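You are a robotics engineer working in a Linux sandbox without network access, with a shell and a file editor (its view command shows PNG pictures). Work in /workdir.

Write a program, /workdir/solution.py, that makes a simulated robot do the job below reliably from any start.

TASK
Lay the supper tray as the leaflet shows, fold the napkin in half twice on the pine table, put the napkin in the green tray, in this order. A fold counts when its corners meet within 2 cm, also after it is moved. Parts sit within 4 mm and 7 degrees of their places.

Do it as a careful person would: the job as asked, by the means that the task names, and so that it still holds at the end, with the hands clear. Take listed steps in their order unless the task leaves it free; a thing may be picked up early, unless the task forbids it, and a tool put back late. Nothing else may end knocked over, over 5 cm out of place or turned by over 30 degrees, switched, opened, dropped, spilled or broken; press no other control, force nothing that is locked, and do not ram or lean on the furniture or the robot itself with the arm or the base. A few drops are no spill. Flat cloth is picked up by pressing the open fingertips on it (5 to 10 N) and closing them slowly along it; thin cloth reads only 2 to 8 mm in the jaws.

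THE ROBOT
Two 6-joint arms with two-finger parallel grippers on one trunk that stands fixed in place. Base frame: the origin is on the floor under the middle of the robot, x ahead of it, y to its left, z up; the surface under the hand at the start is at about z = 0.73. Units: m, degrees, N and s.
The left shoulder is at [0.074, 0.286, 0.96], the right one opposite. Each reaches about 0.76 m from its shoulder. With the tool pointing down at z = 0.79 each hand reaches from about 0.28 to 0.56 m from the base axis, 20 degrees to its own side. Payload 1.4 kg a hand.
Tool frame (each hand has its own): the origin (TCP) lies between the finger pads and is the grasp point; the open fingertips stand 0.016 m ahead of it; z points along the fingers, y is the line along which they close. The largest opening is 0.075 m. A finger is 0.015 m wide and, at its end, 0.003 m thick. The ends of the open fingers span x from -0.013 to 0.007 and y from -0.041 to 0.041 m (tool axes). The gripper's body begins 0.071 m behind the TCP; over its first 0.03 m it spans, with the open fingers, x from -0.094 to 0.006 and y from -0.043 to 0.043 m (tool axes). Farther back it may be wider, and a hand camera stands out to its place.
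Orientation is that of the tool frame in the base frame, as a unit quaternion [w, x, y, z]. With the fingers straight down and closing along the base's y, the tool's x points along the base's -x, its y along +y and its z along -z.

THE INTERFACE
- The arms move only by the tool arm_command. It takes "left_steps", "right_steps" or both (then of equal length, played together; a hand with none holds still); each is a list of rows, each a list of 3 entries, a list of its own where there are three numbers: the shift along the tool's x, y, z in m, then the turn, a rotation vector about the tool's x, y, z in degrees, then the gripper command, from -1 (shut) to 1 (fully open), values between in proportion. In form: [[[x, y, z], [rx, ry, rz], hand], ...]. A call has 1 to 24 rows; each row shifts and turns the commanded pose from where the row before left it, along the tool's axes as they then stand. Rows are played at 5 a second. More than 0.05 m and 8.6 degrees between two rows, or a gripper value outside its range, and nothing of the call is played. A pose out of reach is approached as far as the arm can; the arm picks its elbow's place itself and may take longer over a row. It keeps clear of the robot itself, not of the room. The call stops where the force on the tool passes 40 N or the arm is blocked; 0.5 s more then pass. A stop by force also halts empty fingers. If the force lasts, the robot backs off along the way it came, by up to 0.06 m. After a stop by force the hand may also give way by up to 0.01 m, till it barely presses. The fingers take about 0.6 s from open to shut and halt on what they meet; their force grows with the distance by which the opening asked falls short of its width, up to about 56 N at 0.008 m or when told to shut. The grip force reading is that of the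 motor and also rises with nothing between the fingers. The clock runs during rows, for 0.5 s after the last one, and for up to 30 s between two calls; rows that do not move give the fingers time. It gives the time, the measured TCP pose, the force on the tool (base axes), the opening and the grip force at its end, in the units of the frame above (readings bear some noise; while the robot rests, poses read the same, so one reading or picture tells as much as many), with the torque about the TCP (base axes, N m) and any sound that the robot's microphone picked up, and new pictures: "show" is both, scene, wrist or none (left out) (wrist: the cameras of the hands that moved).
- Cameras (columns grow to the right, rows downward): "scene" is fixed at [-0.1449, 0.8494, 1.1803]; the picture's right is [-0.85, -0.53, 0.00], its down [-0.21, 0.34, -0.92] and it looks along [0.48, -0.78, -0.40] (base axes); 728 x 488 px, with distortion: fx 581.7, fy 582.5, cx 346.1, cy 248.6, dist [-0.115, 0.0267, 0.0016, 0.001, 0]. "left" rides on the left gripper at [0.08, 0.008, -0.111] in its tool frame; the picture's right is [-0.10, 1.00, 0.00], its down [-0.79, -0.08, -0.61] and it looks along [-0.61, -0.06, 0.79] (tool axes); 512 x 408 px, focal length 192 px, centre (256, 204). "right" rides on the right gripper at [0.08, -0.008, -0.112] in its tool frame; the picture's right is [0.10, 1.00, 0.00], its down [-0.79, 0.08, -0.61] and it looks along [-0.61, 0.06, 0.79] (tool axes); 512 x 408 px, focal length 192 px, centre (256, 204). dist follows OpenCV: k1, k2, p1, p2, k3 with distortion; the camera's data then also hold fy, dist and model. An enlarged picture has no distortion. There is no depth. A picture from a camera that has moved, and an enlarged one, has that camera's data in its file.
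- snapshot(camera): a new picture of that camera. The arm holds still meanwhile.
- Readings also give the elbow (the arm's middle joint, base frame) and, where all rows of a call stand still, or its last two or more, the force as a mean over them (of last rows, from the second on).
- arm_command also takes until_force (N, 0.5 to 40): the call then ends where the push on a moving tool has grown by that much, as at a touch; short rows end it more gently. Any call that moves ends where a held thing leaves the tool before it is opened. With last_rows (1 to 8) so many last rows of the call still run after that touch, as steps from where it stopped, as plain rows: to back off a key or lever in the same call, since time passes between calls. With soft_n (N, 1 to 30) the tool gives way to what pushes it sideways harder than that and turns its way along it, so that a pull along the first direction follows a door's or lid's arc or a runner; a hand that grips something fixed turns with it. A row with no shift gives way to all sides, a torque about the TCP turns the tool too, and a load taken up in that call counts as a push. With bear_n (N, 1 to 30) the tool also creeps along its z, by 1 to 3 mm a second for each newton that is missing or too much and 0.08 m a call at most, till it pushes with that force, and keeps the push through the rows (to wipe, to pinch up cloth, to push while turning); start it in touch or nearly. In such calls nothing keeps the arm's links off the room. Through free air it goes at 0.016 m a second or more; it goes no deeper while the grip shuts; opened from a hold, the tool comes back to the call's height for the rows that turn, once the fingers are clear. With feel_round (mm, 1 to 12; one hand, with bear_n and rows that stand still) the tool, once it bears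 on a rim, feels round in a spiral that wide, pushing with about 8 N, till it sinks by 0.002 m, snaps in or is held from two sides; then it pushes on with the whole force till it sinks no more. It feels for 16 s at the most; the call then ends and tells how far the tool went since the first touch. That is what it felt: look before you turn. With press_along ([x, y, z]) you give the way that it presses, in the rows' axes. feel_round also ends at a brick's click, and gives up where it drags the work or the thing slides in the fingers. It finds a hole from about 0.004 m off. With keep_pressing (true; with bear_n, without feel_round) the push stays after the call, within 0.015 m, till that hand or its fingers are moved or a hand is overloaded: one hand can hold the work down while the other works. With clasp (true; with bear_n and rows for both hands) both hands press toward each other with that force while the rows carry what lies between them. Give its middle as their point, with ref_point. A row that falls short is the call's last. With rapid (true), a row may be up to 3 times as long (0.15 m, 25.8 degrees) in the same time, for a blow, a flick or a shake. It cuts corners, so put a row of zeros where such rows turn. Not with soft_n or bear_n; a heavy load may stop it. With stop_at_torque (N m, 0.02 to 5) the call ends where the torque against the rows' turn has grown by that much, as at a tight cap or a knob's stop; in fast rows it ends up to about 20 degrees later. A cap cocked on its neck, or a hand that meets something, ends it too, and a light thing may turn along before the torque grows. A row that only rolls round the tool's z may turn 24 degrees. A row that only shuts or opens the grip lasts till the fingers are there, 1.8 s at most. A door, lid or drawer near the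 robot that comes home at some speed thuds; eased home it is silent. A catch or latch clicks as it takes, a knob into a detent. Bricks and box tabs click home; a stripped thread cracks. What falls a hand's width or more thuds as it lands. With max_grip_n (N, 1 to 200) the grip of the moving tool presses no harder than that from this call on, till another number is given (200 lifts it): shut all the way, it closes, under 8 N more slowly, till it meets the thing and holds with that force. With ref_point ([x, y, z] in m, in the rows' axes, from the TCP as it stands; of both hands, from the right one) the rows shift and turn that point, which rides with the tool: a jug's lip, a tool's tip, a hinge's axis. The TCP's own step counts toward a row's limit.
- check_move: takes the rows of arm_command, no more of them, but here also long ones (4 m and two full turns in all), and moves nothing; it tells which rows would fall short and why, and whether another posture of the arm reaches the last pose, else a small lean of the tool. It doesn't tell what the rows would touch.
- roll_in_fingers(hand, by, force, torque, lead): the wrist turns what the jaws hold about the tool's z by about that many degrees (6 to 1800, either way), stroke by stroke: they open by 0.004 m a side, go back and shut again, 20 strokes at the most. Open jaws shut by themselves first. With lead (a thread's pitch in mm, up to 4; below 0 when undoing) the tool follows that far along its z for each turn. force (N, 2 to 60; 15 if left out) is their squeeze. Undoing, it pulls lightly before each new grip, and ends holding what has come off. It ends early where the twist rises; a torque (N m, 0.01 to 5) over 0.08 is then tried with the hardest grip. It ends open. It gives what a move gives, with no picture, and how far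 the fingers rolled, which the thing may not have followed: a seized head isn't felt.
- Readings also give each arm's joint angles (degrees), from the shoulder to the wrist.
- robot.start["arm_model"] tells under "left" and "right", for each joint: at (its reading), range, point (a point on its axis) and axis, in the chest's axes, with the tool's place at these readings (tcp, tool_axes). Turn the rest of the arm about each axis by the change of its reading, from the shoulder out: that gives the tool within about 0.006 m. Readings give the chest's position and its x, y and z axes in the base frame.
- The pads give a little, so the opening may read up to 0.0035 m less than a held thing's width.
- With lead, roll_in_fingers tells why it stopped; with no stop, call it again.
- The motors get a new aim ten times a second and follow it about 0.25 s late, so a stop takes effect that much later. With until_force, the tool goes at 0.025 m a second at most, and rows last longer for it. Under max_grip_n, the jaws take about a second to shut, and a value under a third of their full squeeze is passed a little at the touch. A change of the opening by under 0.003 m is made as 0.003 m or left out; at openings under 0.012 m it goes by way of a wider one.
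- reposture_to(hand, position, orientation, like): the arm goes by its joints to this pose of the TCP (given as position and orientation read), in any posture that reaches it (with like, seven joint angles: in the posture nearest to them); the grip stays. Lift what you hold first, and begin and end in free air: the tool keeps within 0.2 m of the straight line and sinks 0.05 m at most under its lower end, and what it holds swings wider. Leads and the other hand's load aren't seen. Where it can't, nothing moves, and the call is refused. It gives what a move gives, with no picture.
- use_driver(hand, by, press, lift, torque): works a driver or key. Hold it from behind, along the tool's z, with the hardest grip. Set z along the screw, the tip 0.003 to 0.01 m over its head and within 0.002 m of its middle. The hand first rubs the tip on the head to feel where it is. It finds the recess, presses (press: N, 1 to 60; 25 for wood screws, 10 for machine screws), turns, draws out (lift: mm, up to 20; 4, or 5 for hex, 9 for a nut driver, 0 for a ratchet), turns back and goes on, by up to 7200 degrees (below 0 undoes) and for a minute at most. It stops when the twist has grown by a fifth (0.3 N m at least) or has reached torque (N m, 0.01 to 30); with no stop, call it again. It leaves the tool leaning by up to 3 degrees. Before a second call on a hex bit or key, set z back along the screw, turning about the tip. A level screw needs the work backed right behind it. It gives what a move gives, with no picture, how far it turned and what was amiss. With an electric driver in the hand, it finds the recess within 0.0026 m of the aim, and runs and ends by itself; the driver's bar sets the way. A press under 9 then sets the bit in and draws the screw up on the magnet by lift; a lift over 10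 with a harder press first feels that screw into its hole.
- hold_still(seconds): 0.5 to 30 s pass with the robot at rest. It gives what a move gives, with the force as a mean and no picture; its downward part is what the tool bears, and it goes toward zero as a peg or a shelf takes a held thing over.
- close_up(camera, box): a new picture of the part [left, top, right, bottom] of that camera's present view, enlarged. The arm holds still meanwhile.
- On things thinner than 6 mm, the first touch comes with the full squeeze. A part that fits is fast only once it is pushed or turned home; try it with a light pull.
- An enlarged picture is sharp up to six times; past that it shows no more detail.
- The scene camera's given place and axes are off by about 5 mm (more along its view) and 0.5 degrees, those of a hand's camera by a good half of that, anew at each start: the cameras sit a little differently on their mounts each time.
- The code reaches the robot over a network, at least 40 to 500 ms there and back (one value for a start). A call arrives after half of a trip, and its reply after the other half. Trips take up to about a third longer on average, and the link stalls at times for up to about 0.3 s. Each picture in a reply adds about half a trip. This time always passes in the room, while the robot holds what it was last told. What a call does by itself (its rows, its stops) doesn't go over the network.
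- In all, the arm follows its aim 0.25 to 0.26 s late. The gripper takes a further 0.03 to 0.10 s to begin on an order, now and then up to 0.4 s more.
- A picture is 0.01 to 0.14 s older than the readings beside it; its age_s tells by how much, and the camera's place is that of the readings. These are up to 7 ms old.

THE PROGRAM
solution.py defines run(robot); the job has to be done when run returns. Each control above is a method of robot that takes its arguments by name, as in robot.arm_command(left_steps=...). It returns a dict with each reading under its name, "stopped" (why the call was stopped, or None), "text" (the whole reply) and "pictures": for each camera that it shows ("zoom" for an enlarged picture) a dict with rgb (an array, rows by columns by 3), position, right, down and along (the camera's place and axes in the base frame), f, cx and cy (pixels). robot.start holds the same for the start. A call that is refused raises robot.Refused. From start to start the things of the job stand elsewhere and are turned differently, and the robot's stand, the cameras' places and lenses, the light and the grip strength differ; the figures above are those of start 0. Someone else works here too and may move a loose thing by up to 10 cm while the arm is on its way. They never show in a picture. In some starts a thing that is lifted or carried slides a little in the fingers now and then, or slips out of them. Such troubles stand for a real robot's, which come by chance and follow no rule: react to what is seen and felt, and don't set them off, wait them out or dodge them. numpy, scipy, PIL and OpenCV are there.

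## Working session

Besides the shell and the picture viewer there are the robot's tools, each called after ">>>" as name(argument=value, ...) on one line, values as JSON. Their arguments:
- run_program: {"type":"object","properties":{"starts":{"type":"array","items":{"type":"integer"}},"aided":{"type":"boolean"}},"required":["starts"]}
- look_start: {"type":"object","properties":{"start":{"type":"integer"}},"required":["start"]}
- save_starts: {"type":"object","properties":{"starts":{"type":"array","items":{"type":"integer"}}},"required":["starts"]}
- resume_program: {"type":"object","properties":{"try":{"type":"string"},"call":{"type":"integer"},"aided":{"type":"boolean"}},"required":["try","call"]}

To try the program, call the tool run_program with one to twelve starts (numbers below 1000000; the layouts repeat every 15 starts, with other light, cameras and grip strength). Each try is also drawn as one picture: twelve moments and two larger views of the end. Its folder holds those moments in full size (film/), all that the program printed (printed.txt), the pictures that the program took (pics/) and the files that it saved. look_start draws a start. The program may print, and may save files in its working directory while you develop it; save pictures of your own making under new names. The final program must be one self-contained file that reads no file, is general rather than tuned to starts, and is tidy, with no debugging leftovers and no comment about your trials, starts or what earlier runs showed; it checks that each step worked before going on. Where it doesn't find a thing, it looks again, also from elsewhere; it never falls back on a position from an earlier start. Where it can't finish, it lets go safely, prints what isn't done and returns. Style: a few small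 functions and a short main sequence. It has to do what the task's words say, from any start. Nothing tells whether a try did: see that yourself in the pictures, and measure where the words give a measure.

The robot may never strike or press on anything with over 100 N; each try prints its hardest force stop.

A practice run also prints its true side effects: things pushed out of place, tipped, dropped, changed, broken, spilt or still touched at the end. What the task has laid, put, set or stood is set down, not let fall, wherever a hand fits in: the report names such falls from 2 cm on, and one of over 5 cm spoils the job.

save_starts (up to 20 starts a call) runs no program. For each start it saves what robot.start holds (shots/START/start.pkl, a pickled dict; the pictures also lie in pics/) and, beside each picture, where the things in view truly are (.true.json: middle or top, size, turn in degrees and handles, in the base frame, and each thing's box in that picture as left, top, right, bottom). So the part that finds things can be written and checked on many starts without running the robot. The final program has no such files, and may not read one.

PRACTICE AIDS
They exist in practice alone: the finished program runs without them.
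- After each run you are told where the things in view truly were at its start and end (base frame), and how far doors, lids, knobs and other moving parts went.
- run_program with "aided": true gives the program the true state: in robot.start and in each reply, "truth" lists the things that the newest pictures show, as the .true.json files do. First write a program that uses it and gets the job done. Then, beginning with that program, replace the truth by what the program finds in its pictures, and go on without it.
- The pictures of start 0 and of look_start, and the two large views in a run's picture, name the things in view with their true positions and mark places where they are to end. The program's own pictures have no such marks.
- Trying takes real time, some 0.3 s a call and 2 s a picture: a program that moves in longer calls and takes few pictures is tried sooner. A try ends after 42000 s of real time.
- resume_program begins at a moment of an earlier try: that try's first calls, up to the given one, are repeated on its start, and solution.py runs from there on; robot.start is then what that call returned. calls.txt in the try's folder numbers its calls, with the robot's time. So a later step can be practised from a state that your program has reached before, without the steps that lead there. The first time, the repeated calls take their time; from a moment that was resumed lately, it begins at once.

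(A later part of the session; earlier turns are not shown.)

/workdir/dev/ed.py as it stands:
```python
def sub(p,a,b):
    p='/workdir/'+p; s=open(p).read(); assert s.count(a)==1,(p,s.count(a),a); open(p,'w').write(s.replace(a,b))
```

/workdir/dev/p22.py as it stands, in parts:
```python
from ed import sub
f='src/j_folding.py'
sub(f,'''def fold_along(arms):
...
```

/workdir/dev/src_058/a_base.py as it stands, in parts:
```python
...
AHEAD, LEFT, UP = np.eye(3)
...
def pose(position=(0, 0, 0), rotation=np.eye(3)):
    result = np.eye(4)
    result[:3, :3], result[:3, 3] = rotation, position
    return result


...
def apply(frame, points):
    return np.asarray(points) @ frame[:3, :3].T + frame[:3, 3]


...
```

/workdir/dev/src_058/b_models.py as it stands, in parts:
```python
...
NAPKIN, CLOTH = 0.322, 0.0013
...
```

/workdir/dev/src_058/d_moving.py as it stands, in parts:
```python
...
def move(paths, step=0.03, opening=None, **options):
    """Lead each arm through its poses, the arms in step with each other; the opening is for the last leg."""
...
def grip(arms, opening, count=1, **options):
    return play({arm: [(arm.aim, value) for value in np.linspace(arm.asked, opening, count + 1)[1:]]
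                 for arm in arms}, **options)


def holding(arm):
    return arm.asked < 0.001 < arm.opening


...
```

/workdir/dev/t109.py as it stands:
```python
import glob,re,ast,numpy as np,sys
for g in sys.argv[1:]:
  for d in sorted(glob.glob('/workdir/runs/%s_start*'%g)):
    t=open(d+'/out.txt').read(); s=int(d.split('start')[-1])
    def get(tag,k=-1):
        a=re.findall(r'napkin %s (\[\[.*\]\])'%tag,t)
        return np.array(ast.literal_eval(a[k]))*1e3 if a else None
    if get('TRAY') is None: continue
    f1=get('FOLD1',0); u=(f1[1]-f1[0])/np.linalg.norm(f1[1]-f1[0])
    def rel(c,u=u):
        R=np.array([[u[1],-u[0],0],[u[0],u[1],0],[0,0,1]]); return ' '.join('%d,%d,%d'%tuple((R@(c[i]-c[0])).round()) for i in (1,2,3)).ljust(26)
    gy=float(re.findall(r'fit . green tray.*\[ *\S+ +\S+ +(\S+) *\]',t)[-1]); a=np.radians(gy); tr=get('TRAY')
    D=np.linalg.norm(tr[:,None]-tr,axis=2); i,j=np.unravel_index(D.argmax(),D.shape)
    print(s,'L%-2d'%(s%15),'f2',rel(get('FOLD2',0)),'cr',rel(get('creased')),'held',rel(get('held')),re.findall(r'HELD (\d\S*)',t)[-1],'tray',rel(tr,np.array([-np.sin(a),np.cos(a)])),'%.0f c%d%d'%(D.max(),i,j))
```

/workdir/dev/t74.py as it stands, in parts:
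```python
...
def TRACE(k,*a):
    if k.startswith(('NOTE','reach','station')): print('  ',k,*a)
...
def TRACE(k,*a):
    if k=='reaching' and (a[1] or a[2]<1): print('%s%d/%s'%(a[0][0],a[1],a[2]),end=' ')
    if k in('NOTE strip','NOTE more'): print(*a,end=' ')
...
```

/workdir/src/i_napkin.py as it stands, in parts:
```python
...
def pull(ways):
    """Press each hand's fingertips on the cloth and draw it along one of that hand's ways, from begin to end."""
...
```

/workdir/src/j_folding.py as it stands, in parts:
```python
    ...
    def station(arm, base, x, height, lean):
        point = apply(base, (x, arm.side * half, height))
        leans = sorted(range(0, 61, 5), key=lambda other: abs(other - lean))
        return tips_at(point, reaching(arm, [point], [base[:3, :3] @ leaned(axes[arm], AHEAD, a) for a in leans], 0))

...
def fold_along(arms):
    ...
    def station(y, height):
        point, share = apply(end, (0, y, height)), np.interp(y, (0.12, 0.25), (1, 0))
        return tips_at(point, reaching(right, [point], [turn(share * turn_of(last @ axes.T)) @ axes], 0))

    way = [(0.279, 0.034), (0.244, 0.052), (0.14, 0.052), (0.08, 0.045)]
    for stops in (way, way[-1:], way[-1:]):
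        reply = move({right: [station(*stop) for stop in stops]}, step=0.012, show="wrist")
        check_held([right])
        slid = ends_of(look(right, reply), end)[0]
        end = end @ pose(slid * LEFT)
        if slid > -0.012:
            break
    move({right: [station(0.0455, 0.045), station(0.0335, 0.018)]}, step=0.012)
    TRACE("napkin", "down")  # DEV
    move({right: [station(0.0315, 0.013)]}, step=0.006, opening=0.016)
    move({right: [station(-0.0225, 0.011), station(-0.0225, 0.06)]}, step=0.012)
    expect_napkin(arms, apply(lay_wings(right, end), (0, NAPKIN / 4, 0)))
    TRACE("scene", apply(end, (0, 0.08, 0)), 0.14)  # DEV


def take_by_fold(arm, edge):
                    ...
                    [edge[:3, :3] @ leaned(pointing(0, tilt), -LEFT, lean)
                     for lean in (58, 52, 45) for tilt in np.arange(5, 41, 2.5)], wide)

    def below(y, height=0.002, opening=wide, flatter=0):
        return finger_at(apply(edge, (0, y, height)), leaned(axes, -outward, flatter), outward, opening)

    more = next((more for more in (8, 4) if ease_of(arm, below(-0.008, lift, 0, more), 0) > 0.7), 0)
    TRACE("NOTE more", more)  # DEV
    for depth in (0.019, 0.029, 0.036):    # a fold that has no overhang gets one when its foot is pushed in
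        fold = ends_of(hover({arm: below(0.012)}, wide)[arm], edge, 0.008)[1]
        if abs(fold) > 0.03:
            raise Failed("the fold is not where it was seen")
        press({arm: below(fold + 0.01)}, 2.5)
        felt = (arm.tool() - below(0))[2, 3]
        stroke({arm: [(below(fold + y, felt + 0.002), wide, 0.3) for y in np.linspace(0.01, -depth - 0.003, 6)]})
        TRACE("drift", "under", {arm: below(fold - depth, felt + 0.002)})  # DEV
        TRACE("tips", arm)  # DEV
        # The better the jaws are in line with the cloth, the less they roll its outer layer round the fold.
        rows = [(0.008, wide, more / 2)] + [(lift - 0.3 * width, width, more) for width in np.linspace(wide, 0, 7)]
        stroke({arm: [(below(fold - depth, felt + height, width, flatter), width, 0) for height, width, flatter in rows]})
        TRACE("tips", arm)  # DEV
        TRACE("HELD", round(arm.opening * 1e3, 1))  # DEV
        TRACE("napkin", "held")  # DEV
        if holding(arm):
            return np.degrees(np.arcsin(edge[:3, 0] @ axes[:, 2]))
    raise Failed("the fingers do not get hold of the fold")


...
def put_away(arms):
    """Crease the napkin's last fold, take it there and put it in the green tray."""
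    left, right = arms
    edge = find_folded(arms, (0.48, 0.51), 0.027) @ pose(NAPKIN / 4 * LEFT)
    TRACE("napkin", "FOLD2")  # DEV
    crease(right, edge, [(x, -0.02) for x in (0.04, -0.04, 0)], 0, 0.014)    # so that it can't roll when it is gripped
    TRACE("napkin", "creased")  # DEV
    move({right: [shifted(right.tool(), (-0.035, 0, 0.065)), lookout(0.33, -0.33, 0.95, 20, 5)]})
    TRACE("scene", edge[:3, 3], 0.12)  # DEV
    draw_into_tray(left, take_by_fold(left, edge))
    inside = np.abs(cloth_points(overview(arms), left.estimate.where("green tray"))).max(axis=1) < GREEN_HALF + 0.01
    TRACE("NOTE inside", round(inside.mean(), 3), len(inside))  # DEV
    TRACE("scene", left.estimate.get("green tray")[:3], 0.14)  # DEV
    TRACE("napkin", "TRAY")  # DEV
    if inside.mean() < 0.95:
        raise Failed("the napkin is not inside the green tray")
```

View /workdir/dev/m1.jpg

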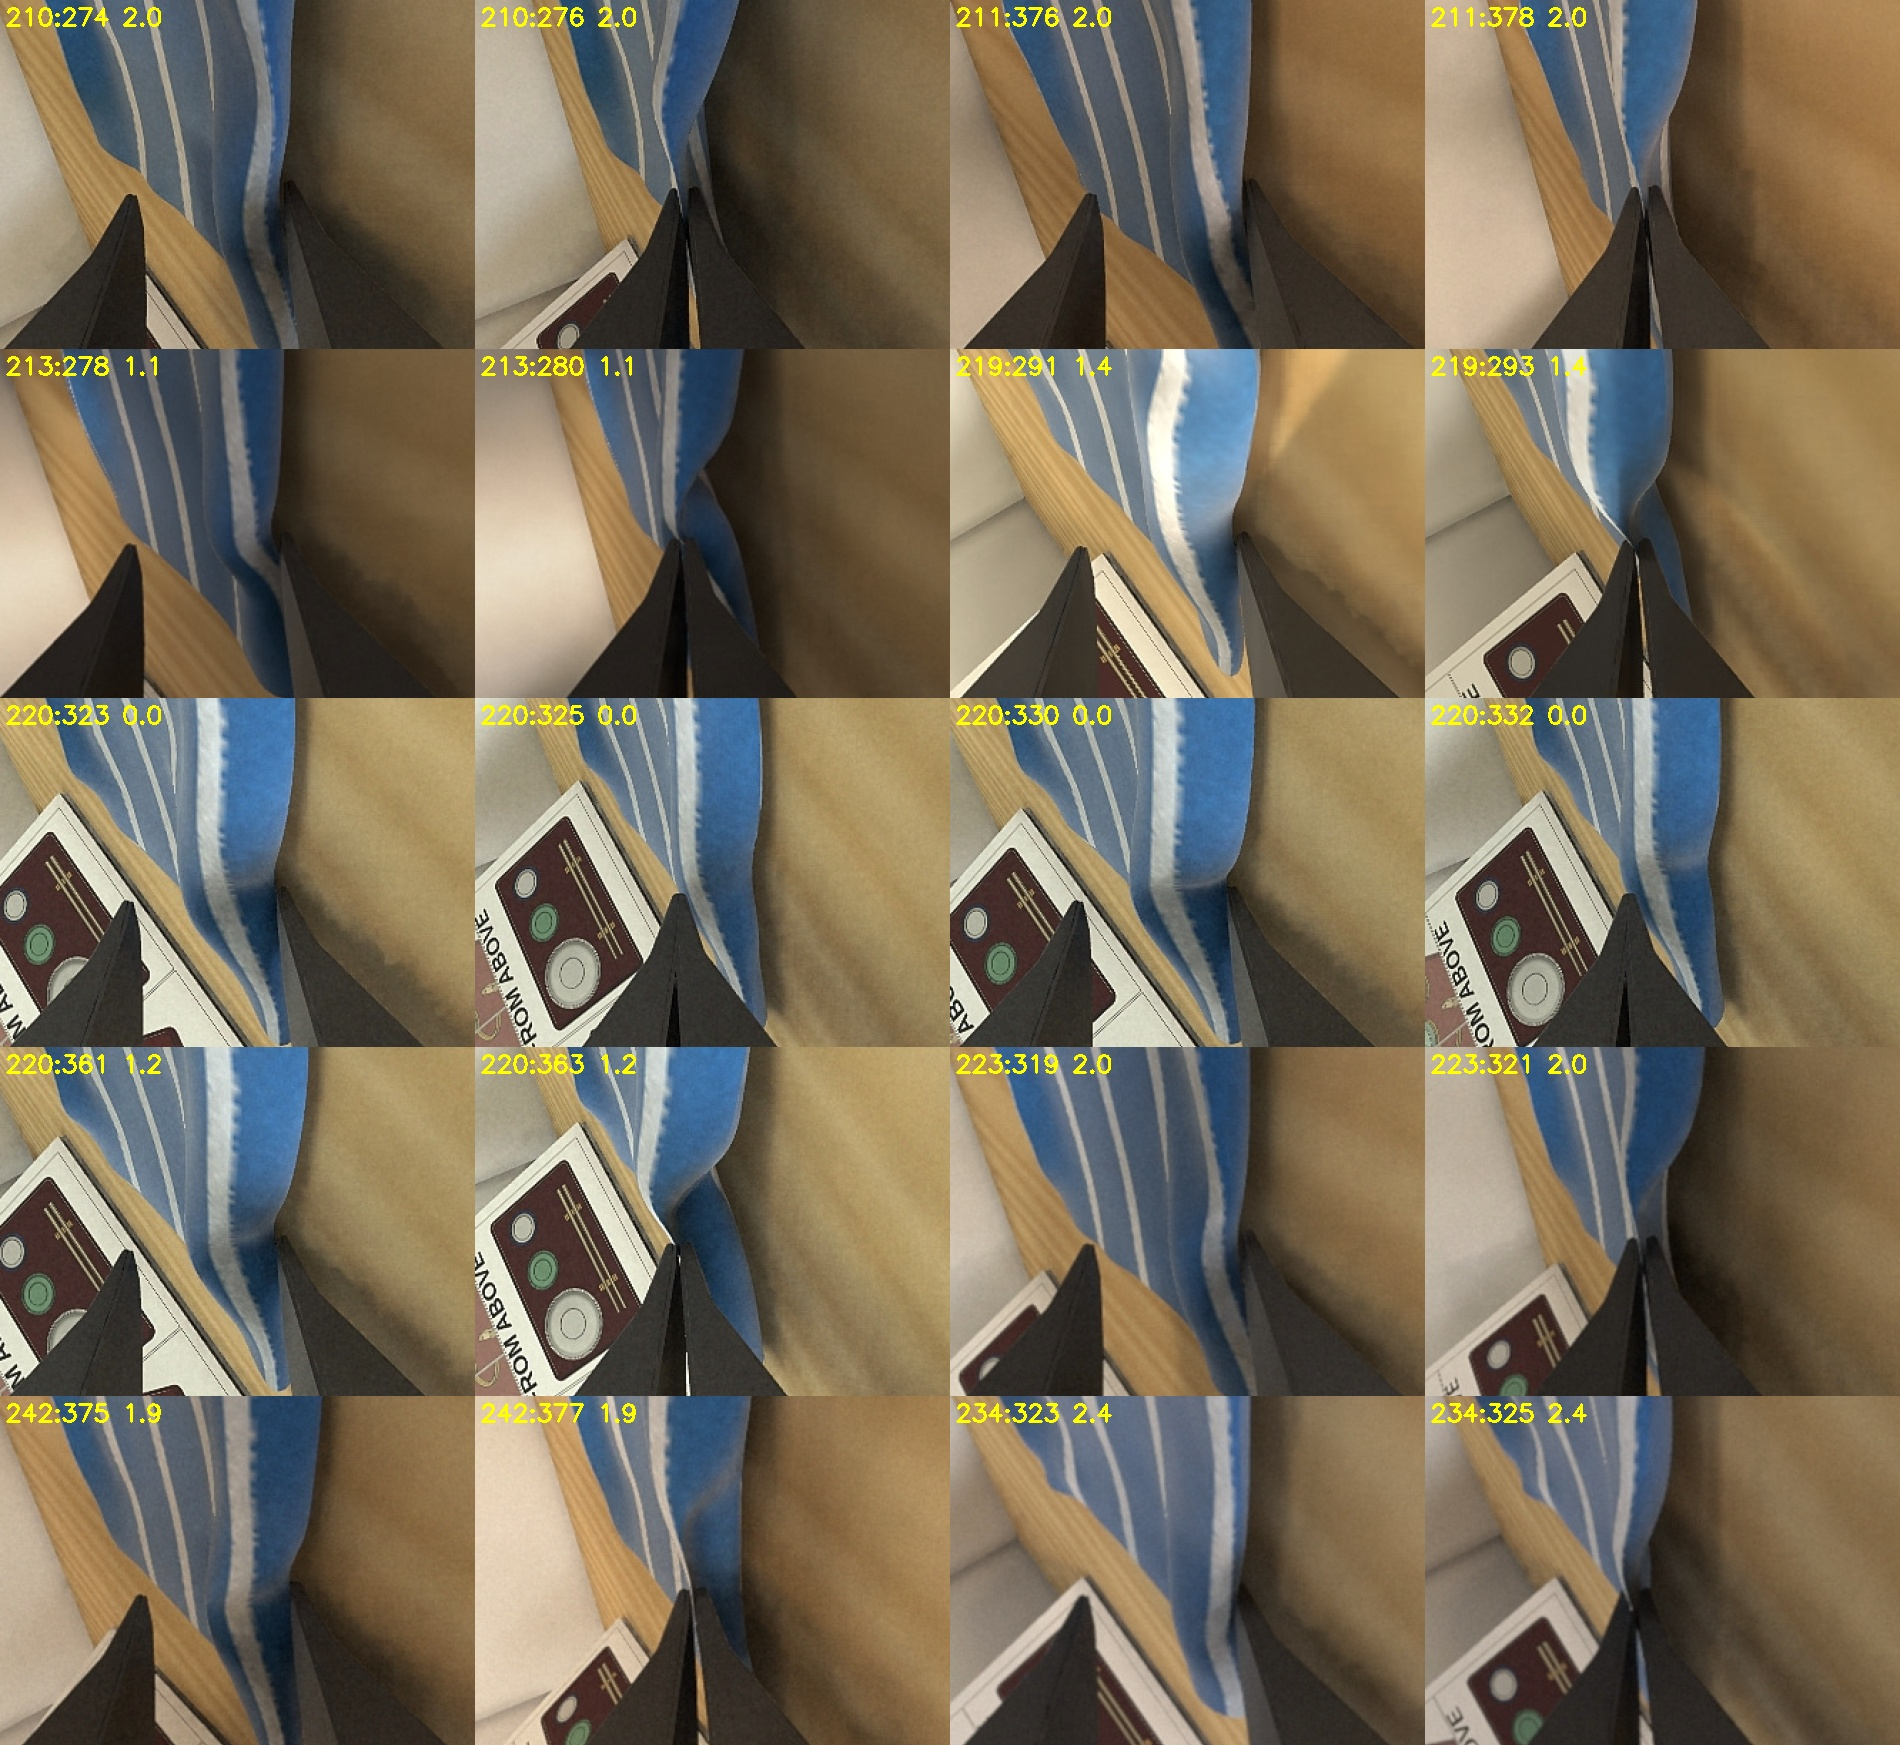

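```bash
cd /workdir/dev
cat > p23.py <<'E'
from ed import sub
f='src/j_folding.py'
sub(f,"station(0.0455, 0.045), station(0.0335, 0.018)","station(0.047, 0.045), station(0.035, 0.018)")
sub(f,"station(0.0315, 0.013)","station(0.033, 0.013)")
sub(f,"""    for depth in (0.019, 0.029, 0.036):    # a fold that has no overhang gets one when its foot is pushed in
""","""    # A thin hold has only the outer layer. A fold that has no overhang gets one when its foot is pushed in.
    for depth, thinnest in ((0.019, 0.00185), (0.029, 0.0016), (0.036, 0.001)):
""")
sub(f,"""        if holding(arm):
            return np.degrees(np.arcsin(edge[:3, 0] @ axes[:, 2]))
""","""        if arm.opening > thinnest:
            return np.degrees(np.arcsin(edge[:3, 0] @ axes[:, 2]))
        grip([arm], wide, 2)
        move({arm: [below(fold + 0.015, felt + lift)]}, step=0.015)
""")
sub(f,"""    TRACE("napkin", "creased")  # DEV
""","""    TRACE("napkin", "creased")  # DEV
    if np.linalg.norm((edge[:3, 3] - left.chain.points[0])[:2]) > 0.655:    # too far for the left hand
        spot = apply(edge, (0, -0.025, 2 * CLOTH))
        pull({right: [(spot, spot + 0.06 * edge[:3, 1])]})
        edge = edge @ pose(0.06 * LEFT)
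        TRACE("napkin", "drawn")  # DEV
""")
E
python3 p23.py; cd ..; python3 dev/build.py; cp -r src dev/src_076
```

```text
1951 lines
```

>>> run_program(starts=[260,261,264,265,272,274,275,276,279,280,287,289], aided=true)

```text
start 260: the program ran to its end; ended at 471 s after 319 calls; force stops 0; side effects: none; picture: runs/076_start260/film.png
truly, at the start (base frame, m): rice bowl middle [0.551, -0.182, 0.757], turned -3.0 degrees; relish dish middle [0.693, -0.255, 0.743], turned -23.0 degrees; tea cup middle [0.689, -0.398, 0.759], turned 164.0 degrees; long chopstick middle [0.317, 0.026, 0.747], turned 75.0 degrees; long chopstick middle [0.354, 0.016, 0.747], turned 75.0 degrees; napkin middle [0.565, 0.021, 0.73], its own corners [[0.734, -0.143, 0.731], [0.727, 0.179, 0.731], [0.404, 0.177, 0.731], [0.412, -0.144, 0.731]], 100% lying open; pine table top [0.648, -0.01, 0.73], turned 90.0 degrees; basket top [0.406, 0.296, 0.735], turned -75.0 degrees; chopstick stand middle [0.335, 0.021, 0.736], turned -105.0 degrees; supper tray middle [0.383, -0.285, 0.742], turned -90.0 degrees; green tray middle [0.406, 0.296, 0.745], turned -75.0 degrees
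truly, at the end (base frame, m): rice bowl middle [0.404, -0.207, 0.762], turned -3.0 degrees; relish dish middle [0.415, -0.303, 0.748], turned -9.0 degrees; tea cup middle [0.411, -0.378, 0.764], turned 150.0 degrees; long chopstick middle [0.322, -0.284, 0.753], turned 90.0 degrees; long chopstick middle [0.332, -0.282, 0.753], turned 90.0 degrees; napkin middle [0.404, 0.296, 0.739], its own corners [[0.502, 0.246, 0.737], [0.5, 0.248, 0.738], [0.499, 0.25, 0.739], [0.498, 0.247, 0.736]], 27% lying open; pine table top [0.648, -0.01, 0.73], turned 90.0 degrees; basket top [0.406, 0.296, 0.735], turned -75.0 degrees; chopstick stand middle [0.335, 0.021, 0.736], turned -105.0 degrees; green tray middle [0.406, 0.296, 0.745], turned -75.0 degrees; supper tray middle [0.383, -0.285, 0.742], turned -90.0 degrees

start 261: the program ran to its end; ended at 379 s after 305 calls; force stops 0; side effects: none; picture: runs/076_start261/film.png
truly, at the start (base frame, m): rice bowl middle [0.517, -0.218, 0.757], turned -164.0 degrees; relish dish middle [0.717, -0.376, 0.743], turned 162.0 degrees; tea cup middle [0.495, -0.363, 0.759], turned 15.0 degrees; long chopstick middle [0.286, -0.032, 0.747], turned 96.0 degrees; long chopstick middle [0.324, -0.028, 0.747], turned 96.0 degrees; napkin middle [0.481, -0.026, 0.74], its own corners [[0.608, -0.142, 0.731], [0.602, 0.091, 0.731], [0.378, 0.108, 0.731], [0.386, -0.133, 0.731]], 55% lying open; pine table top [0.598, -0.06, 0.73], turned 90.0 degrees; basket top [0.439, 0.25, 0.735], turned -102.0 degrees; supper tray middle [0.333, -0.335, 0.742], turned -90.0 degrees; chopstick stand middle [0.305, -0.03, 0.736], turned -84.0 degrees; green tray middle [0.439, 0.25, 0.745], turned -102.0 degrees
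truly, at the end (base frame, m): rice bowl middle [0.356, -0.257, 0.762], turned -164.0 degrees; relish dish middle [0.365, -0.353, 0.748], turned -153.0 degrees; tea cup middle [0.362, -0.429, 0.764], turned 14.0 degrees; long chopstick middle [0.27, -0.334, 0.753], turned 90.0 degrees; long chopstick middle [0.281, -0.335, 0.753], turned 90.0 degrees; napkin middle [0.436, 0.257, 0.738], its own corners [[0.507, 0.169, 0.737], [0.501, 0.17, 0.738], [0.499, 0.18, 0.739], [0.502, 0.179, 0.736]], 27% lying open; pine table top [0.598, -0.06, 0.73], turned 90.0 degrees; basket top [0.439, 0.25, 0.735], turned -102.0 degrees; chopstick stand middle [0.305, -0.03, 0.736], turned -84.0 degrees; supper tray middle [0.333, -0.335, 0.742], turned -90.0 degrees; green tray middle [0.439, 0.25, 0.745], turned -102.0 degrees

start 264: the program ran to its end; ended at 413 s after 340 calls; force stops 0; side effects: none; picture: runs/076_start264/film.png
truly, at the start (base frame, m): rice bowl middle [0.616, -0.17, 0.757], turned 131.0 degrees; relish dish middle [0.693, -0.307, 0.743], turned 80.0 degrees; tea cup middle [0.561, -0.357, 0.759], turned -165.0 degrees; long chopstick middle [0.319, 0.01, 0.747], turned 93.0 degrees; long chopstick middle [0.357, 0.012, 0.747], turned 93.0 degrees; napkin middle [0.54, 0.046, 0.732], its own corners [[0.688, -0.137, 0.731], [0.719, 0.185, 0.731], [0.404, 0.192, 0.768], [0.368, -0.092, 0.734]], 100% lying open; pine table top [0.648, -0.01, 0.73], turned 90.0 degrees; basket top [0.452, 0.296, 0.735], turned -89.0 degrees; chopstick stand middle [0.338, 0.011, 0.736], turned -87.0 degrees; green tray middle [0.452, 0.296, 0.745], turned -89.0 degrees; supper tray middle [0.383, -0.285, 0.742], turned -90.0 degrees
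truly, at the end (base frame, m): rice bowl middle [0.405, -0.208, 0.762], turned 136.0 degrees; relish dish middle [0.413, -0.304, 0.748], turned 170.0 degrees; tea cup middle [0.413, -0.38, 0.764], turned -165.0 degrees; long chopstick middle [0.322, -0.285, 0.753], turned 89.0 degrees; long chopstick middle [0.332, -0.285, 0.753], turned 90.0 degrees; napkin middle [0.444, 0.315, 0.739], its own corners [[0.519, 0.233, 0.736], [0.528, 0.24, 0.737], [0.53, 0.256, 0.738], [0.515, 0.243, 0.736]], 28% lying open; pine table top [0.648, -0.01, 0.73], turned 90.0 degrees; basket top [0.452, 0.296, 0.735], turned -89.0 degrees; chopstick stand middle [0.338, 0.011, 0.736], turned -87.0 degrees; supper tray middle [0.383, -0.285, 0.742], turned -90.0 degrees; green tray middle [0.452, 0.296, 0.745], turned -89.0 degrees

start 265: the program ran to its end; ended at 533 s after 333 calls; force stops 0; side effects: none; picture: runs/076_start265/film.png
truly, at the start (base frame, m): rice bowl middle [0.601, -0.277, 0.757], turned 127.0 degrees; relish dish middle [0.547, -0.458, 0.743], turned 118.0 degrees; tea cup middle [0.65, -0.457, 0.759], turned 7.0 degrees; long chopstick middle [0.338, -0.084, 0.747], turned 94.0 degrees; long chopstick middle [0.376, -0.081, 0.747], turned 94.0 degrees; napkin middle [0.521, -0.045, 0.735], its own corners [[0.669, -0.227, 0.731], [0.698, 0.095, 0.731], [0.385, 0.123, 0.751], [0.356, -0.188, 0.741]], 100% lying open; pine table top [0.648, -0.11, 0.73], turned 90.0 degrees; basket top [0.413, 0.197, 0.735], turned -92.0 degrees; chopstick stand middle [0.357, -0.082, 0.736], turned -86.0 degrees; supper tray middle [0.383, -0.385, 0.742], turned -90.0 degrees; green tray middle [0.413, 0.197, 0.745], turned -92.0 degrees
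truly, at the end (base frame, m): rice bowl middle [0.404, -0.307, 0.762], turned 131.0 degrees; relish dish middle [0.413, -0.404, 0.748], turned 103.0 degrees; tea cup middle [0.413, -0.48, 0.764], turned -23.0 degrees; long chopstick middle [0.319, -0.387, 0.753], turned 90.0 degrees; long chopstick middle [0.33, -0.385, 0.753], turned 90.0 degrees; napkin middle [0.411, 0.213, 0.738], its own corners [[0.481, 0.127, 0.736], [0.483, 0.13, 0.737], [0.492, 0.148, 0.74], [0.482, 0.135, 0.736]], 27% lying open; pine table top [0.648, -0.11, 0.73], turned 90.0 degrees; basket top [0.413, 0.197, 0.735], turned -92.0 degrees; chopstick stand middle [0.357, -0.082, 0.736], turned -86.0 degrees; green tray middle [0.413, 0.197, 0.745], turned -92.0 degrees; supper tray middle [0.383, -0.385, 0.742], turned -90.0 degrees

start 272: the program ran to its end; ended at 431 s after 313 calls; force stops 0; side effects: none; picture: runs/076_start272/film.png
truly, at the start (base frame, m): rice bowl middle [0.527, -0.211, 0.757], turned 98.0 degrees; relish dish middle [0.48, -0.416, 0.743], turned 88.0 degrees; tea cup middle [0.563, -0.382, 0.759], turned 96.0 degrees; long chopstick middle [0.27, -0.046, 0.747], turned 100.0 degrees; long chopstick middle [0.308, -0.04, 0.747], turned 100.0 degrees; napkin middle [0.457, 0.002, 0.736], its own corners [[0.628, -0.159, 0.731], [0.611, 0.164, 0.732], [0.297, 0.149, 0.75], [0.314, -0.163, 0.755]], 98% lying open; pine table top [0.598, -0.06, 0.73], turned 90.0 degrees; basket top [0.368, 0.228, 0.735], turned -87.0 degrees; chopstick stand middle [0.289, -0.043, 0.736], turned -80.0 degrees; green tray middle [0.368, 0.228, 0.745], turned -87.0 degrees; supper tray middle [0.333, -0.335, 0.742], turned -90.0 degrees
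truly, at the end (base frame, m): rice bowl middle [0.355, -0.257, 0.762], turned 98.0 degrees; relish dish middle [0.364, -0.351, 0.748], turned 89.0 degrees; tea cup middle [0.361, -0.429, 0.764], turned 98.0 degrees; long chopstick middle [0.273, -0.336, 0.753], turned 90.0 degrees; long chopstick middle [0.281, -0.336, 0.753], turned 90.0 degrees; napkin middle [0.364, 0.255, 0.739], its own corners [[0.45, 0.184, 0.737], [0.446, 0.181, 0.738], [0.438, 0.191, 0.739], [0.445, 0.188, 0.736]], 25% lying open; pine table top [0.598, -0.06, 0.73], turned 90.0 degrees; basket top [0.368, 0.228, 0.735], turned -87.0 degrees; green tray middle [0.368, 0.228, 0.745], turned -87.0 degrees; chopstick stand middle [0.289, -0.043, 0.736], turned -80.0 degrees; supper tray middle [0.333, -0.335, 0.742], turned -90.0 degrees

start 274: the program ran to its end; ended at 886 s after 466 calls; force stops 0; side effects: none; picture: runs/076_start274/film.png
truly, at the start (base frame, m): rice bowl middle [0.593, -0.245, 0.757], turned -170.0 degrees; relish dish middle [0.555, -0.375, 0.743], turned 107.0 degrees; tea cup middle [0.656, -0.368, 0.759], turned 129.0 degrees; long chopstick middle [0.318, -0.061, 0.747], turned 112.0 degrees; long chopstick middle [0.354, -0.047, 0.747], turned 112.0 degrees; napkin middle [0.572, -0.002, 0.731], its own corners [[0.726, -0.18, 0.731], [0.748, 0.142, 0.731], [0.426, 0.169, 0.735], [0.405, -0.153, 0.731]], 100% lying open; pine table top [0.648, -0.06, 0.73], turned 90.0 degrees; basket top [0.424, 0.273, 0.735], turned -80.0 degrees; supper tray middle [0.383, -0.335, 0.742], turned -90.0 degrees; chopstick stand middle [0.336, -0.054, 0.736], turned -68.0 degrees; green tray middle [0.424, 0.273, 0.745], turned -80.0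 degrees
truly, at the end (base frame, m): rice bowl middle [0.405, -0.256, 0.762], turned -168.0 degrees; relish dish middle [0.415, -0.352, 0.748], turned 107.0 degrees; tea cup middle [0.411, -0.429, 0.764], turned 115.0 degrees; long chopstick middle [0.319, -0.065, 0.747], turned 112.0 degrees; long chopstick middle [0.354, -0.051, 0.747], turned 112.0 degrees; napkin middle [0.536, -0.141, 0.735], its own corners [[0.624, -0.327, 0.731], [0.723, -0.037, 0.731], [0.419, 0.031, 0.735], [0.44, -0.213, 0.74]], 78% lying open; pine table top [0.648, -0.06, 0.73], turned 90.0 degrees; basket top [0.423, 0.135, 0.735], turned -83.0 degrees; green tray middle [0.423, 0.135, 0.745], turned -83.0 degrees; supper tray middle [0.383, -0.335, 0.742], turned -90.0 degrees; chopstick stand middle [0.336, -0.059, 0.736], turned -68.0 degrees

start 275: the program ran to its end; ended at 558 s after 360 calls; force stops 0; side effects: none; picture: runs/076_start275/film.png
truly, at the start (base frame, m): rice bowl middle [0.551, -0.182, 0.757], turned -3.0 degrees; relish dish middle [0.693, -0.255, 0.743], turned -23.0 degrees; tea cup middle [0.689, -0.398, 0.759], turned 164.0 degrees; long chopstick middle [0.317, 0.026, 0.747], turned 75.0 degrees; long chopstick middle [0.354, 0.016, 0.747], turned 75.0 degrees; napkin middle [0.565, 0.021, 0.73], its own corners [[0.734, -0.143, 0.731], [0.727, 0.179, 0.731], [0.404, 0.177, 0.731], [0.412, -0.144, 0.731]], 100% lying open; pine table top [0.648, -0.01, 0.73], turned 90.0 degrees; basket top [0.406, 0.296, 0.735], turned -75.0 degrees; chopstick stand middle [0.335, 0.021, 0.736], turned -105.0 degrees; supper tray middle [0.383, -0.285, 0.742], turned -90.0 degrees; green tray middle [0.406, 0.296, 0.745], turned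 -75.0 degrees
truly, at the end (base frame, m): rice bowl middle [0.406, -0.207, 0.762], turned -3.0 degrees; relish dish middle [0.413, -0.302, 0.748], turned 37.0 degrees; tea cup middle [0.413, -0.377, 0.764], turned 149.0 degrees; long chopstick middle [0.322, -0.284, 0.753], turned 90.0 degrees; long chopstick middle [0.331, -0.286, 0.753], turned 90.0 degrees; napkin middle [0.394, 0.299, 0.738], its own corners [[0.485, 0.235, 0.737], [0.491, 0.243, 0.737], [0.488, 0.256, 0.738], [0.481, 0.24, 0.736]], 28% lying open; pine table top [0.648, -0.01, 0.73], turned 90.0 degrees; basket top [0.406, 0.296, 0.735], turned -75.0 degrees; chopstick stand middle [0.335, 0.021, 0.736], turned -105.0 degrees; green tray middle [0.406, 0.296, 0.745], turned -75.0 degrees; supper tray middle [0.382, -0.285, 0.742], turned -90.0 degrees

start 276: the program ran to its end; ended at 541 s after 349 calls; force stops 0; side effects: none; picture: runs/076_start276/film.png
truly, at the start (base frame, m): rice bowl middle [0.517, -0.218, 0.757], turned -164.0 degrees; relish dish middle [0.717, -0.376, 0.743], turned 162.0 degrees; tea cup middle [0.495, -0.363, 0.759], turned 15.0 degrees; long chopstick middle [0.286, -0.032, 0.747], turned 96.0 degrees; long chopstick middle [0.324, -0.028, 0.747], turned 96.0 degrees; napkin middle [0.481, -0.026, 0.74], its own corners [[0.608, -0.142, 0.731], [0.602, 0.091, 0.731], [0.378, 0.108, 0.731], [0.386, -0.133, 0.731]], 55% lying open; pine table top [0.598, -0.06, 0.73], turned 90.0 degrees; basket top [0.439, 0.25, 0.735], turned -102.0 degrees; chopstick stand middle [0.305, -0.03, 0.736], turned -84.0 degrees; supper tray middle [0.333, -0.335, 0.742], turned -90.0 degrees; green tray middle [0.439, 0.25, 0.745], turned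 -102.0 degrees
truly, at the end (base frame, m): rice bowl middle [0.356, -0.258, 0.762], turned -163.0 degrees; relish dish middle [0.361, -0.354, 0.748], turned -153.0 degrees; tea cup middle [0.362, -0.428, 0.764], turned 15.0 degrees; long chopstick middle [0.272, -0.335, 0.753], turned 90.0 degrees; long chopstick middle [0.281, -0.336, 0.753], turned 90.0 degrees; napkin middle [0.44, 0.273, 0.74], its own corners [[0.507, 0.185, 0.737], [0.511, 0.187, 0.737], [0.509, 0.195, 0.738], [0.502, 0.194, 0.736]], 27% lying open; pine table top [0.598, -0.06, 0.73], turned 90.0 degrees; basket top [0.439, 0.25, 0.735], turned -102.0 degrees; chopstick stand middle [0.305, -0.03, 0.736], turned -84.0 degrees; supper tray middle [0.333, -0.335, 0.742], turned -90.0 degrees; green tray middle [0.439, 0.25, 0.745], turned -102.0 degrees

start 279: the program ran to its end; ended at 474 s after 330 calls; force stops 0; side effects: none; picture: runs/076_start279/film.png
truly, at the start (base frame, m): rice bowl middle [0.616, -0.17, 0.757], turned 131.0 degrees; relish dish middle [0.693, -0.307, 0.743], turned 80.0 degrees; tea cup middle [0.561, -0.358, 0.759], turned -165.0 degrees; long chopstick middle [0.319, 0.01, 0.747], turned 93.0 degrees; long chopstick middle [0.357, 0.012, 0.747], turned 93.0 degrees; napkin middle [0.54, 0.046, 0.732], its own corners [[0.688, -0.137, 0.731], [0.719, 0.184, 0.731], [0.404, 0.191, 0.768], [0.368, -0.093, 0.734]], 100% lying open; pine table top [0.648, -0.01, 0.73], turned 90.0 degrees; basket top [0.452, 0.296, 0.735], turned -90.0 degrees; chopstick stand middle [0.338, 0.011, 0.736], turned -87.0 degrees; supper tray middle [0.383, -0.285, 0.742], turned -90.0 degrees; green tray middle [0.452, 0.296, 0.745], turned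 -90.0 degrees
truly, at the end (base frame, m): rice bowl middle [0.404, -0.207, 0.762], turned 136.0 degrees; relish dish middle [0.413, -0.303, 0.748], turned 171.0 degrees; tea cup middle [0.411, -0.378, 0.764], turned -165.0 degrees; long chopstick middle [0.322, -0.284, 0.753], turned 90.0 degrees; long chopstick middle [0.332, -0.284, 0.753], turned 90.0 degrees; napkin middle [0.445, 0.316, 0.74], its own corners [[0.532, 0.247, 0.737], [0.531, 0.249, 0.738], [0.531, 0.257, 0.738], [0.527, 0.252, 0.736]], 26% lying open; pine table top [0.648, -0.01, 0.73], turned 90.0 degrees; basket top [0.452, 0.296, 0.735], turned -90.0 degrees; supper tray middle [0.383, -0.285, 0.742], turned -90.0 degrees; chopstick stand middle [0.338, 0.011, 0.736], turned -87.0 degrees; green tray middle [0.452, 0.296, 0.745], turned -90.0 degrees

start 280: the program ran to its end; ended at 414 s after 315 calls; force stops 0; side effects: none; picture: runs/076_start280/film.png
truly, at the start (base frame, m): rice bowl middle [0.601, -0.277, 0.757], turned 127.0 degrees; relish dish middle [0.547, -0.458, 0.743], turned 118.0 degrees; tea cup middle [0.65, -0.457, 0.759], turned 7.0 degrees; long chopstick middle [0.338, -0.084, 0.747], turned 94.0 degrees; long chopstick middle [0.376, -0.081, 0.747], turned 94.0 degrees; napkin middle [0.521, -0.045, 0.735], its own corners [[0.669, -0.227, 0.731], [0.698, 0.095, 0.731], [0.385, 0.123, 0.751], [0.356, -0.188, 0.741]], 100% lying open; pine table top [0.648, -0.11, 0.73], turned 90.0 degrees; basket top [0.413, 0.197, 0.735], turned -92.0 degrees; supper tray middle [0.383, -0.385, 0.742], turned -90.0 degrees; chopstick stand middle [0.357, -0.082, 0.736], turned -86.0 degrees; green tray middle [0.413, 0.197, 0.745],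 turned -92.0 degrees
truly, at the end (base frame, m): rice bowl middle [0.406, -0.306, 0.762], turned 131.0 degrees; relish dish middle [0.412, -0.404, 0.748], turned 104.0 degrees; tea cup middle [0.411, -0.48, 0.764], turned -11.0 degrees; long chopstick middle [0.322, -0.383, 0.753], turned 90.0 degrees; long chopstick middle [0.334, -0.384, 0.753], turned 90.0 degrees; napkin middle [0.411, 0.216, 0.739], its own corners [[0.482, 0.129, 0.736], [0.478, 0.132, 0.737], [0.482, 0.144, 0.739], [0.483, 0.137, 0.736]], 27% lying open; pine table top [0.648, -0.11, 0.73], turned 90.0 degrees; basket top [0.413, 0.197, 0.735], turned -92.0 degrees; chopstick stand middle [0.357, -0.082, 0.736], turned -86.0 degrees; supper tray middle [0.383, -0.385, 0.742], turned -90.0 degrees; green tray middle [0.413, 0.197, 0.745], turned -92.0 degrees

start 287: the program ran to its end; ended at 366 s after 304 calls; force stops 0; side effects: none; picture: runs/076_start287/film.png
truly, at the start (base frame, m): rice bowl middle [0.527, -0.211, 0.757], turned 98.0 degrees; relish dish middle [0.48, -0.416, 0.743], turned 88.0 degrees; tea cup middle [0.563, -0.382, 0.759], turned 96.0 degrees; long chopstick middle [0.27, -0.046, 0.747], turned 100.0 degrees; long chopstick middle [0.308, -0.04, 0.747], turned 100.0 degrees; napkin middle [0.457, 0.002, 0.736], its own corners [[0.628, -0.159, 0.731], [0.611, 0.164, 0.732], [0.297, 0.149, 0.75], [0.314, -0.163, 0.755]], 98% lying open; pine table top [0.598, -0.06, 0.73], turned 90.0 degrees; basket top [0.368, 0.228, 0.735], turned -87.0 degrees; chopstick stand middle [0.289, -0.043, 0.736], turned -80.0 degrees; supper tray middle [0.333, -0.335, 0.742], turned -90.0 degrees; green tray middle [0.368, 0.228, 0.745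], turned -87.0 degrees
truly, at the end (base frame, m): rice bowl middle [0.356, -0.257, 0.762], turned 96.0 degrees; relish dish middle [0.363, -0.351, 0.748], turned 89.0 degrees; tea cup middle [0.364, -0.431, 0.764], turned 97.0 degrees; long chopstick middle [0.273, -0.336, 0.753], turned 90.0 degrees; long chopstick middle [0.282, -0.336, 0.753], turned 90.0 degrees; napkin middle [0.367, 0.231, 0.738], its own corners [[0.458, 0.161, 0.736], [0.45, 0.162, 0.738], [0.446, 0.168, 0.741], [0.45, 0.168, 0.736]], 27% lying open; pine table top [0.598, -0.06, 0.73], turned 90.0 degrees; basket top [0.368, 0.228, 0.735], turned -87.0 degrees; green tray middle [0.368, 0.228, 0.745], turned -87.0 degrees; chopstick stand middle [0.289, -0.043, 0.736], turned -80.0 degrees; supper tray middle [0.333, -0.335, 0.742], turned -90.0 degrees

start 289: the program ran to its end; ended at 492 s after 267 calls; force stops 0; side effects: none; picture: runs/076_start289/film.png
truly, at the start (base frame, m): rice bowl middle [0.593, -0.245, 0.757], turned -170.0 degrees; relish dish middle [0.555, -0.375, 0.743], turned 107.0 degrees; tea cup middle [0.656, -0.368, 0.759], turned 129.0 degrees; long chopstick middle [0.318, -0.061, 0.747], turned 112.0 degrees; long chopstick middle [0.354, -0.047, 0.747], turned 112.0 degrees; napkin middle [0.572, -0.002, 0.731], its own corners [[0.726, -0.18, 0.731], [0.748, 0.142, 0.731], [0.426, 0.169, 0.735], [0.405, -0.153, 0.731]], 100% lying open; pine table top [0.648, -0.06, 0.73], turned 90.0 degrees; basket top [0.424, 0.273, 0.735], turned -80.0 degrees; supper tray middle [0.383, -0.335, 0.742], turned -90.0 degrees; chopstick stand middle [0.336, -0.054, 0.736], turned -68.0 degrees; green tray middle [0.424, 0.273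, 0.745], turned -80.0 degrees
truly, at the end (base frame, m): rice bowl middle [0.406, -0.258, 0.762], turned -168.0 degrees; tea cup middle [0.412, -0.429, 0.764], turned 114.0 degrees; long chopstick middle [0.318, -0.061, 0.747], turned 112.0 degrees; long chopstick middle [0.353, -0.047, 0.747], turned 112.0 degrees; napkin middle [0.559, -0.065, 0.734], its own corners [[0.769, -0.155, 0.731], [0.634, 0.124, 0.731], [0.42, 0.038, 0.735], [0.486, -0.24, 0.731]], 82% lying open; pine table top [0.648, -0.06, 0.73], turned 90.0 degrees; basket top [0.423, 0.142, 0.735], turned -83.0 degrees; green tray middle [0.423, 0.142, 0.745], turned -83.0 degrees; supper tray middle [0.383, -0.335, 0.742], turned -90.0 degrees; chopstick stand middle [0.336, -0.054, 0.736], turned -68.0 degrees; supper tray leaflet middle [0.882, -0.099, 0.863], turned -101.0 degrees
```

```bash
cd /workdir/dev; python3 t109.py 076; python3 nap.py 076 | grep '==\|Trying\|Not done' | cut -c1-160; grep -h "NOTE lever\|NOTE corner\|NOTE caught\|NOTE spread" ../runs/076_start274/out.txt | cut -c1-140 | head -70
```

```text
260 L5  f2 -5,-5,0 -3,0,2 -2,4,-1     cr -4,2,1 -2,5,1 -2,4,-1      held -3,2,1 -2,5,1 -2,4,-1      2.2 tray -1,2,1 -2,5,2 -4,2,-1      5 c02
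261 L6  f2 -6,-6,0 -9,5,4 -6,8,-1     cr -6,-4,1 -10,8,2 -7,7,-1    held -6,-4,1 -10,8,2 -7,8,-1    1.9 tray -6,0,1 -10,9,2 -7,9,-1     14 c02
264 L9  f2 12,0,0 10,11,2 -3,12,0     cr 10,4,0 11,20,2 -4,12,0     held 9,6,0 11,24,2 -4,12,0      2.5 tray 9,7,1 11,23,2 -4,10,0      26 c02
265 L10 f2 2,-5,0 9,15,3 1,8,0        cr 2,-1,0 10,20,4 1,8,0       held 1,0,0 10,23,3 1,8,0        2.4 tray 2,3,1 10,21,4 1,8,0        24 c02
272 L2  f2 -6,-8,-1 -12,6,2 -4,3,-1   cr -6,-6,0 -12,9,2 -5,3,-1    held -5,-5,0 -11,10,2 -4,4,-1   2.4 tray -4,-3,1 -12,8,2 -5,4,-1    14 c02
275 L5  f2 9,2,0 3,13,4 -3,8,0        cr 8,4,1 5,15,3 -3,7,0        held 8,5,1 7,20,2 -3,8,0        2.0 tray 8,6,0 8,20,1 -3,6,-1       21 c02
276 L6  f2 4,-2,1 -1,6,2 -2,9,0       cr 4,0,1 0,9,2 -3,9,0         held 3,1,1 -1,9,2 -4,9,0        2.4 tray 3,3,0 0,10,1 -7,8,-1       11 c13
279 L9  f2 -3,-5,0 -6,6,9 -2,7,-1     cr -2,-1,1 -4,9,5 -2,6,0      held -2,-1,1 -4,10,4 -2,6,0     2.5 tray -1,2,1 -1,10,1 -5,5,-1     10 c02
280 L10 f2 -34,10,2 -3,17,27 2,8,0    cr -28,8,2 -4,20,28 2,8,0     held -23,7,2 -4,21,24 2,8,0     2.4 tray -4,3,1 -1,15,3 1,8,0       15 c02
287 L2  f2 -10,-9,0 -13,0,7 -8,5,-1   cr -7,-4,1 -12,4,6 -8,5,-1    held -7,-4,1 -12,4,6 -8,5,-1    2.0 tray -8,1,2 -12,8,5 -8,7,0      15 c02
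== 260 layout 5
== 261 layout 6
== 264 layout 9
== 265 layout 10
== 272 layout 2
== 274 layout 4
      Trying again: the napkin does not come to lie flat and free
      Trying again: the napkin does not come to lie flat and free
      Trying again: the napkin does not come to lie flat and free
      Trying again: the napkin does not come to lie flat and free
      Trying again: the napkin is out of reach
      Not done: laying the tray, the first fold, the second fold, putting the napkin in the green tray (the napkin is out of r
== 275 layout 5
== 276 layout 6
      Trying again: the fingers do not hold the napkin's middle line
      Trying again: the napkin does not lie flat under the hands
== 279 layout 9
== 280 layout 10
== 287 layout 2
== 289 layout 4
      Trying again: the napkin does not come to lie flat and free
      Trying again: a hand does not follow its commands
      Trying again: a hand does not follow its commands
      Trying again: a hand does not follow its commands
      Trying again: a hand does not follow its commands
      Not done: laying the tray, the first fold, the second fold, putting the napkin in the green tray (a hand does not follow
   NOTE spread [-15.  -3.   8.] gain 16 slack 0 [1, 3] 
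   NOTE spread [-1. -9.  4.] gain 15 slack 10 [0, 2] caught
   NOTE corner 0.0079
   NOTE lever 0.5 -0.3 0.0018 24 0.05
   NOTE lever 0.7 4.7 0.0018 29 0.13
   NOTE lever 0.7 8.8 0.0018 29 0.07
   NOTE lever 0.7 12.4 0.0018 29 0.11
   NOTE lever 0.8 16.3 0.0018 28 0.07
   NOTE lever 1 20.5 0.0018 29 0.07
   NOTE lever 1.3 25.1 0.0016 31 0.07
   NOTE lever 1.6 30.1 0.0016 34 0.46
   NOTE lever 1.8 35.8 0.0018 38 0.65
   NOTE lever 2 41.4 0.0018 40 0.71
   NOTE caught [ -16. -104.    5.] [0.426, 0.267, 0.745] -79.0 0
   NOTE spread [ 14. -42.  12.] gain 186 slack 0 [1, 3] 
   NOTE spread [ -6. -18.   5.] gain 38 slack 31 [0, 2] caught
   NOTE corner 0.0018
   NOTE lever 0.5 -0.5 0.0018 25 0.14
   NOTE lever 0.7 3.3 0.0018 28 0.15
   NOTE lever 0.7 7.0 0.0018 29 0.17
   NOTE lever 0.7 10.6 0.0018 29 0.16
   NOTE lever 0.8 14.2 0.0018 29 0.13
   NOTE lever 1 18.2 0.0018 30 0.14
   NOTE lever 1.3 22.8 0.0018 33 0.15
   NOTE lever 1.6 27.8 0.0018 36 0.11
   NOTE lever 1.8 33.7 0.0018 41 0.38
   NOTE lever 2 39.3 0.0018 45 0.48
   NOTE caught [ -16. -104.    5.] [0.43, 0.249, 0.745] -79.0 0
   NOTE spread [ 13. -47.   6.] gain 166 slack 0 [1, 3] 
   NOTE spread [ -7. -19.   4.] gain 41 slack 34 [0, 2] caught
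   NOTE corner 0.0019
   NOTE lever 0.5 -1.4 0.0019 23 0.07
   NOTE lever 0.7 2.3 0.0019 26 0.16
   NOTE lever 0.7 5.7 0.0019 26 0.17
   NOTE lever 0.7 8.9 0.0019 26 0.16
   NOTE lever 0.8 12.0 0.0019 26 0.18
   NOTE lever 1 15.5 0.0019 26 0.16
   NOTE lever 1.3 19.5 0.0019 27 0.14
   NOTE lever 1.6 24.4 0.0019 30 0.21
   NOTE lever 1.8 30.0 0.0019 36 0.39
   NOTE lever 2 35.7 0.0019 40 0.59
   NOTE lever 2 40.9 0.0019 42 0.86
   NOTE caught [ -16. -104.    5.] [0.433, 0.236, 0.745] -78.0 0
   NOTE spread [ -1. -24.   1.] gain 66 slack 60 [1, 3] 
   NOTE spread [ 34. -44.  -2.] gain 144 slack 44 [0, 2] 
   NOTE spread [-2. -1.  3.] gain 9 slack 8 [0, 2] 
   NOTE spread [-1. -3.  1.] gain 5 slack 16 [0, 2] caught
   NOTE corner 0.0016
   NOTE lever 0.5 -0.4 0.0016 26 0.14
   NOTE lever 0.7 3.0 0.0016 29 0.14
   NOTE lever 0.7 6.3 0.0016 31 0.16
   NOTE lever 0.7 9.7 0.0016 31 0.18
   NOTE lever 0.8 12.8 0.0016 32 0.16
   NOTE lever 1 16.4 0.0016 34 0.16
   NOTE lever 1.3 20.6 0.0016 35 0.14
   NOTE lever 1.6 25.5 0.0016 39 0.13
   NOTE lever 1.8 30.8 0.0016 45 0.26
   NOTE lever 2 36.1 0.0018 50 0.54
   NOTE lever 2 41.2 0.0018 52 0.94
   NOTE caught [ -16. -103.    5.] [0.436, 0.21, 0.745] -78.0 0
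   NOTE spread [  9. -15.  28.] gain 116 slack 73 [1, 2] 
   NOTE spread [ 31. -24.   5.] gain 111 slack 69 [0, 2] 
   NOTE spread [ -5. -19.   3.] gain 18 slack 38 [1, 3] 
   NOTE spread [ 16. -25.  -3.] gain 48 slack 58 [0, 2] 
   NOTE spread [-12. -14.   2.] gain 15 slack 35 [1, 3] 
   NOTE spread [  9. -13.   2.] gain 23 slack 65 [0, 2] 
   NOTE spread [ -7. -11.   4.] gain 6 slack 35 [1, 3] 
   NOTE spread [ 15. -18.  -1.] gain 36 slack 63 [0, 2] 
   NOTE spread [-4. -7.  2.] gain 3 slack 33 [1, 3] 
   NOTE spread [ 11. -13.  -1.] gain 21 slack 57 [0, 2] 
```

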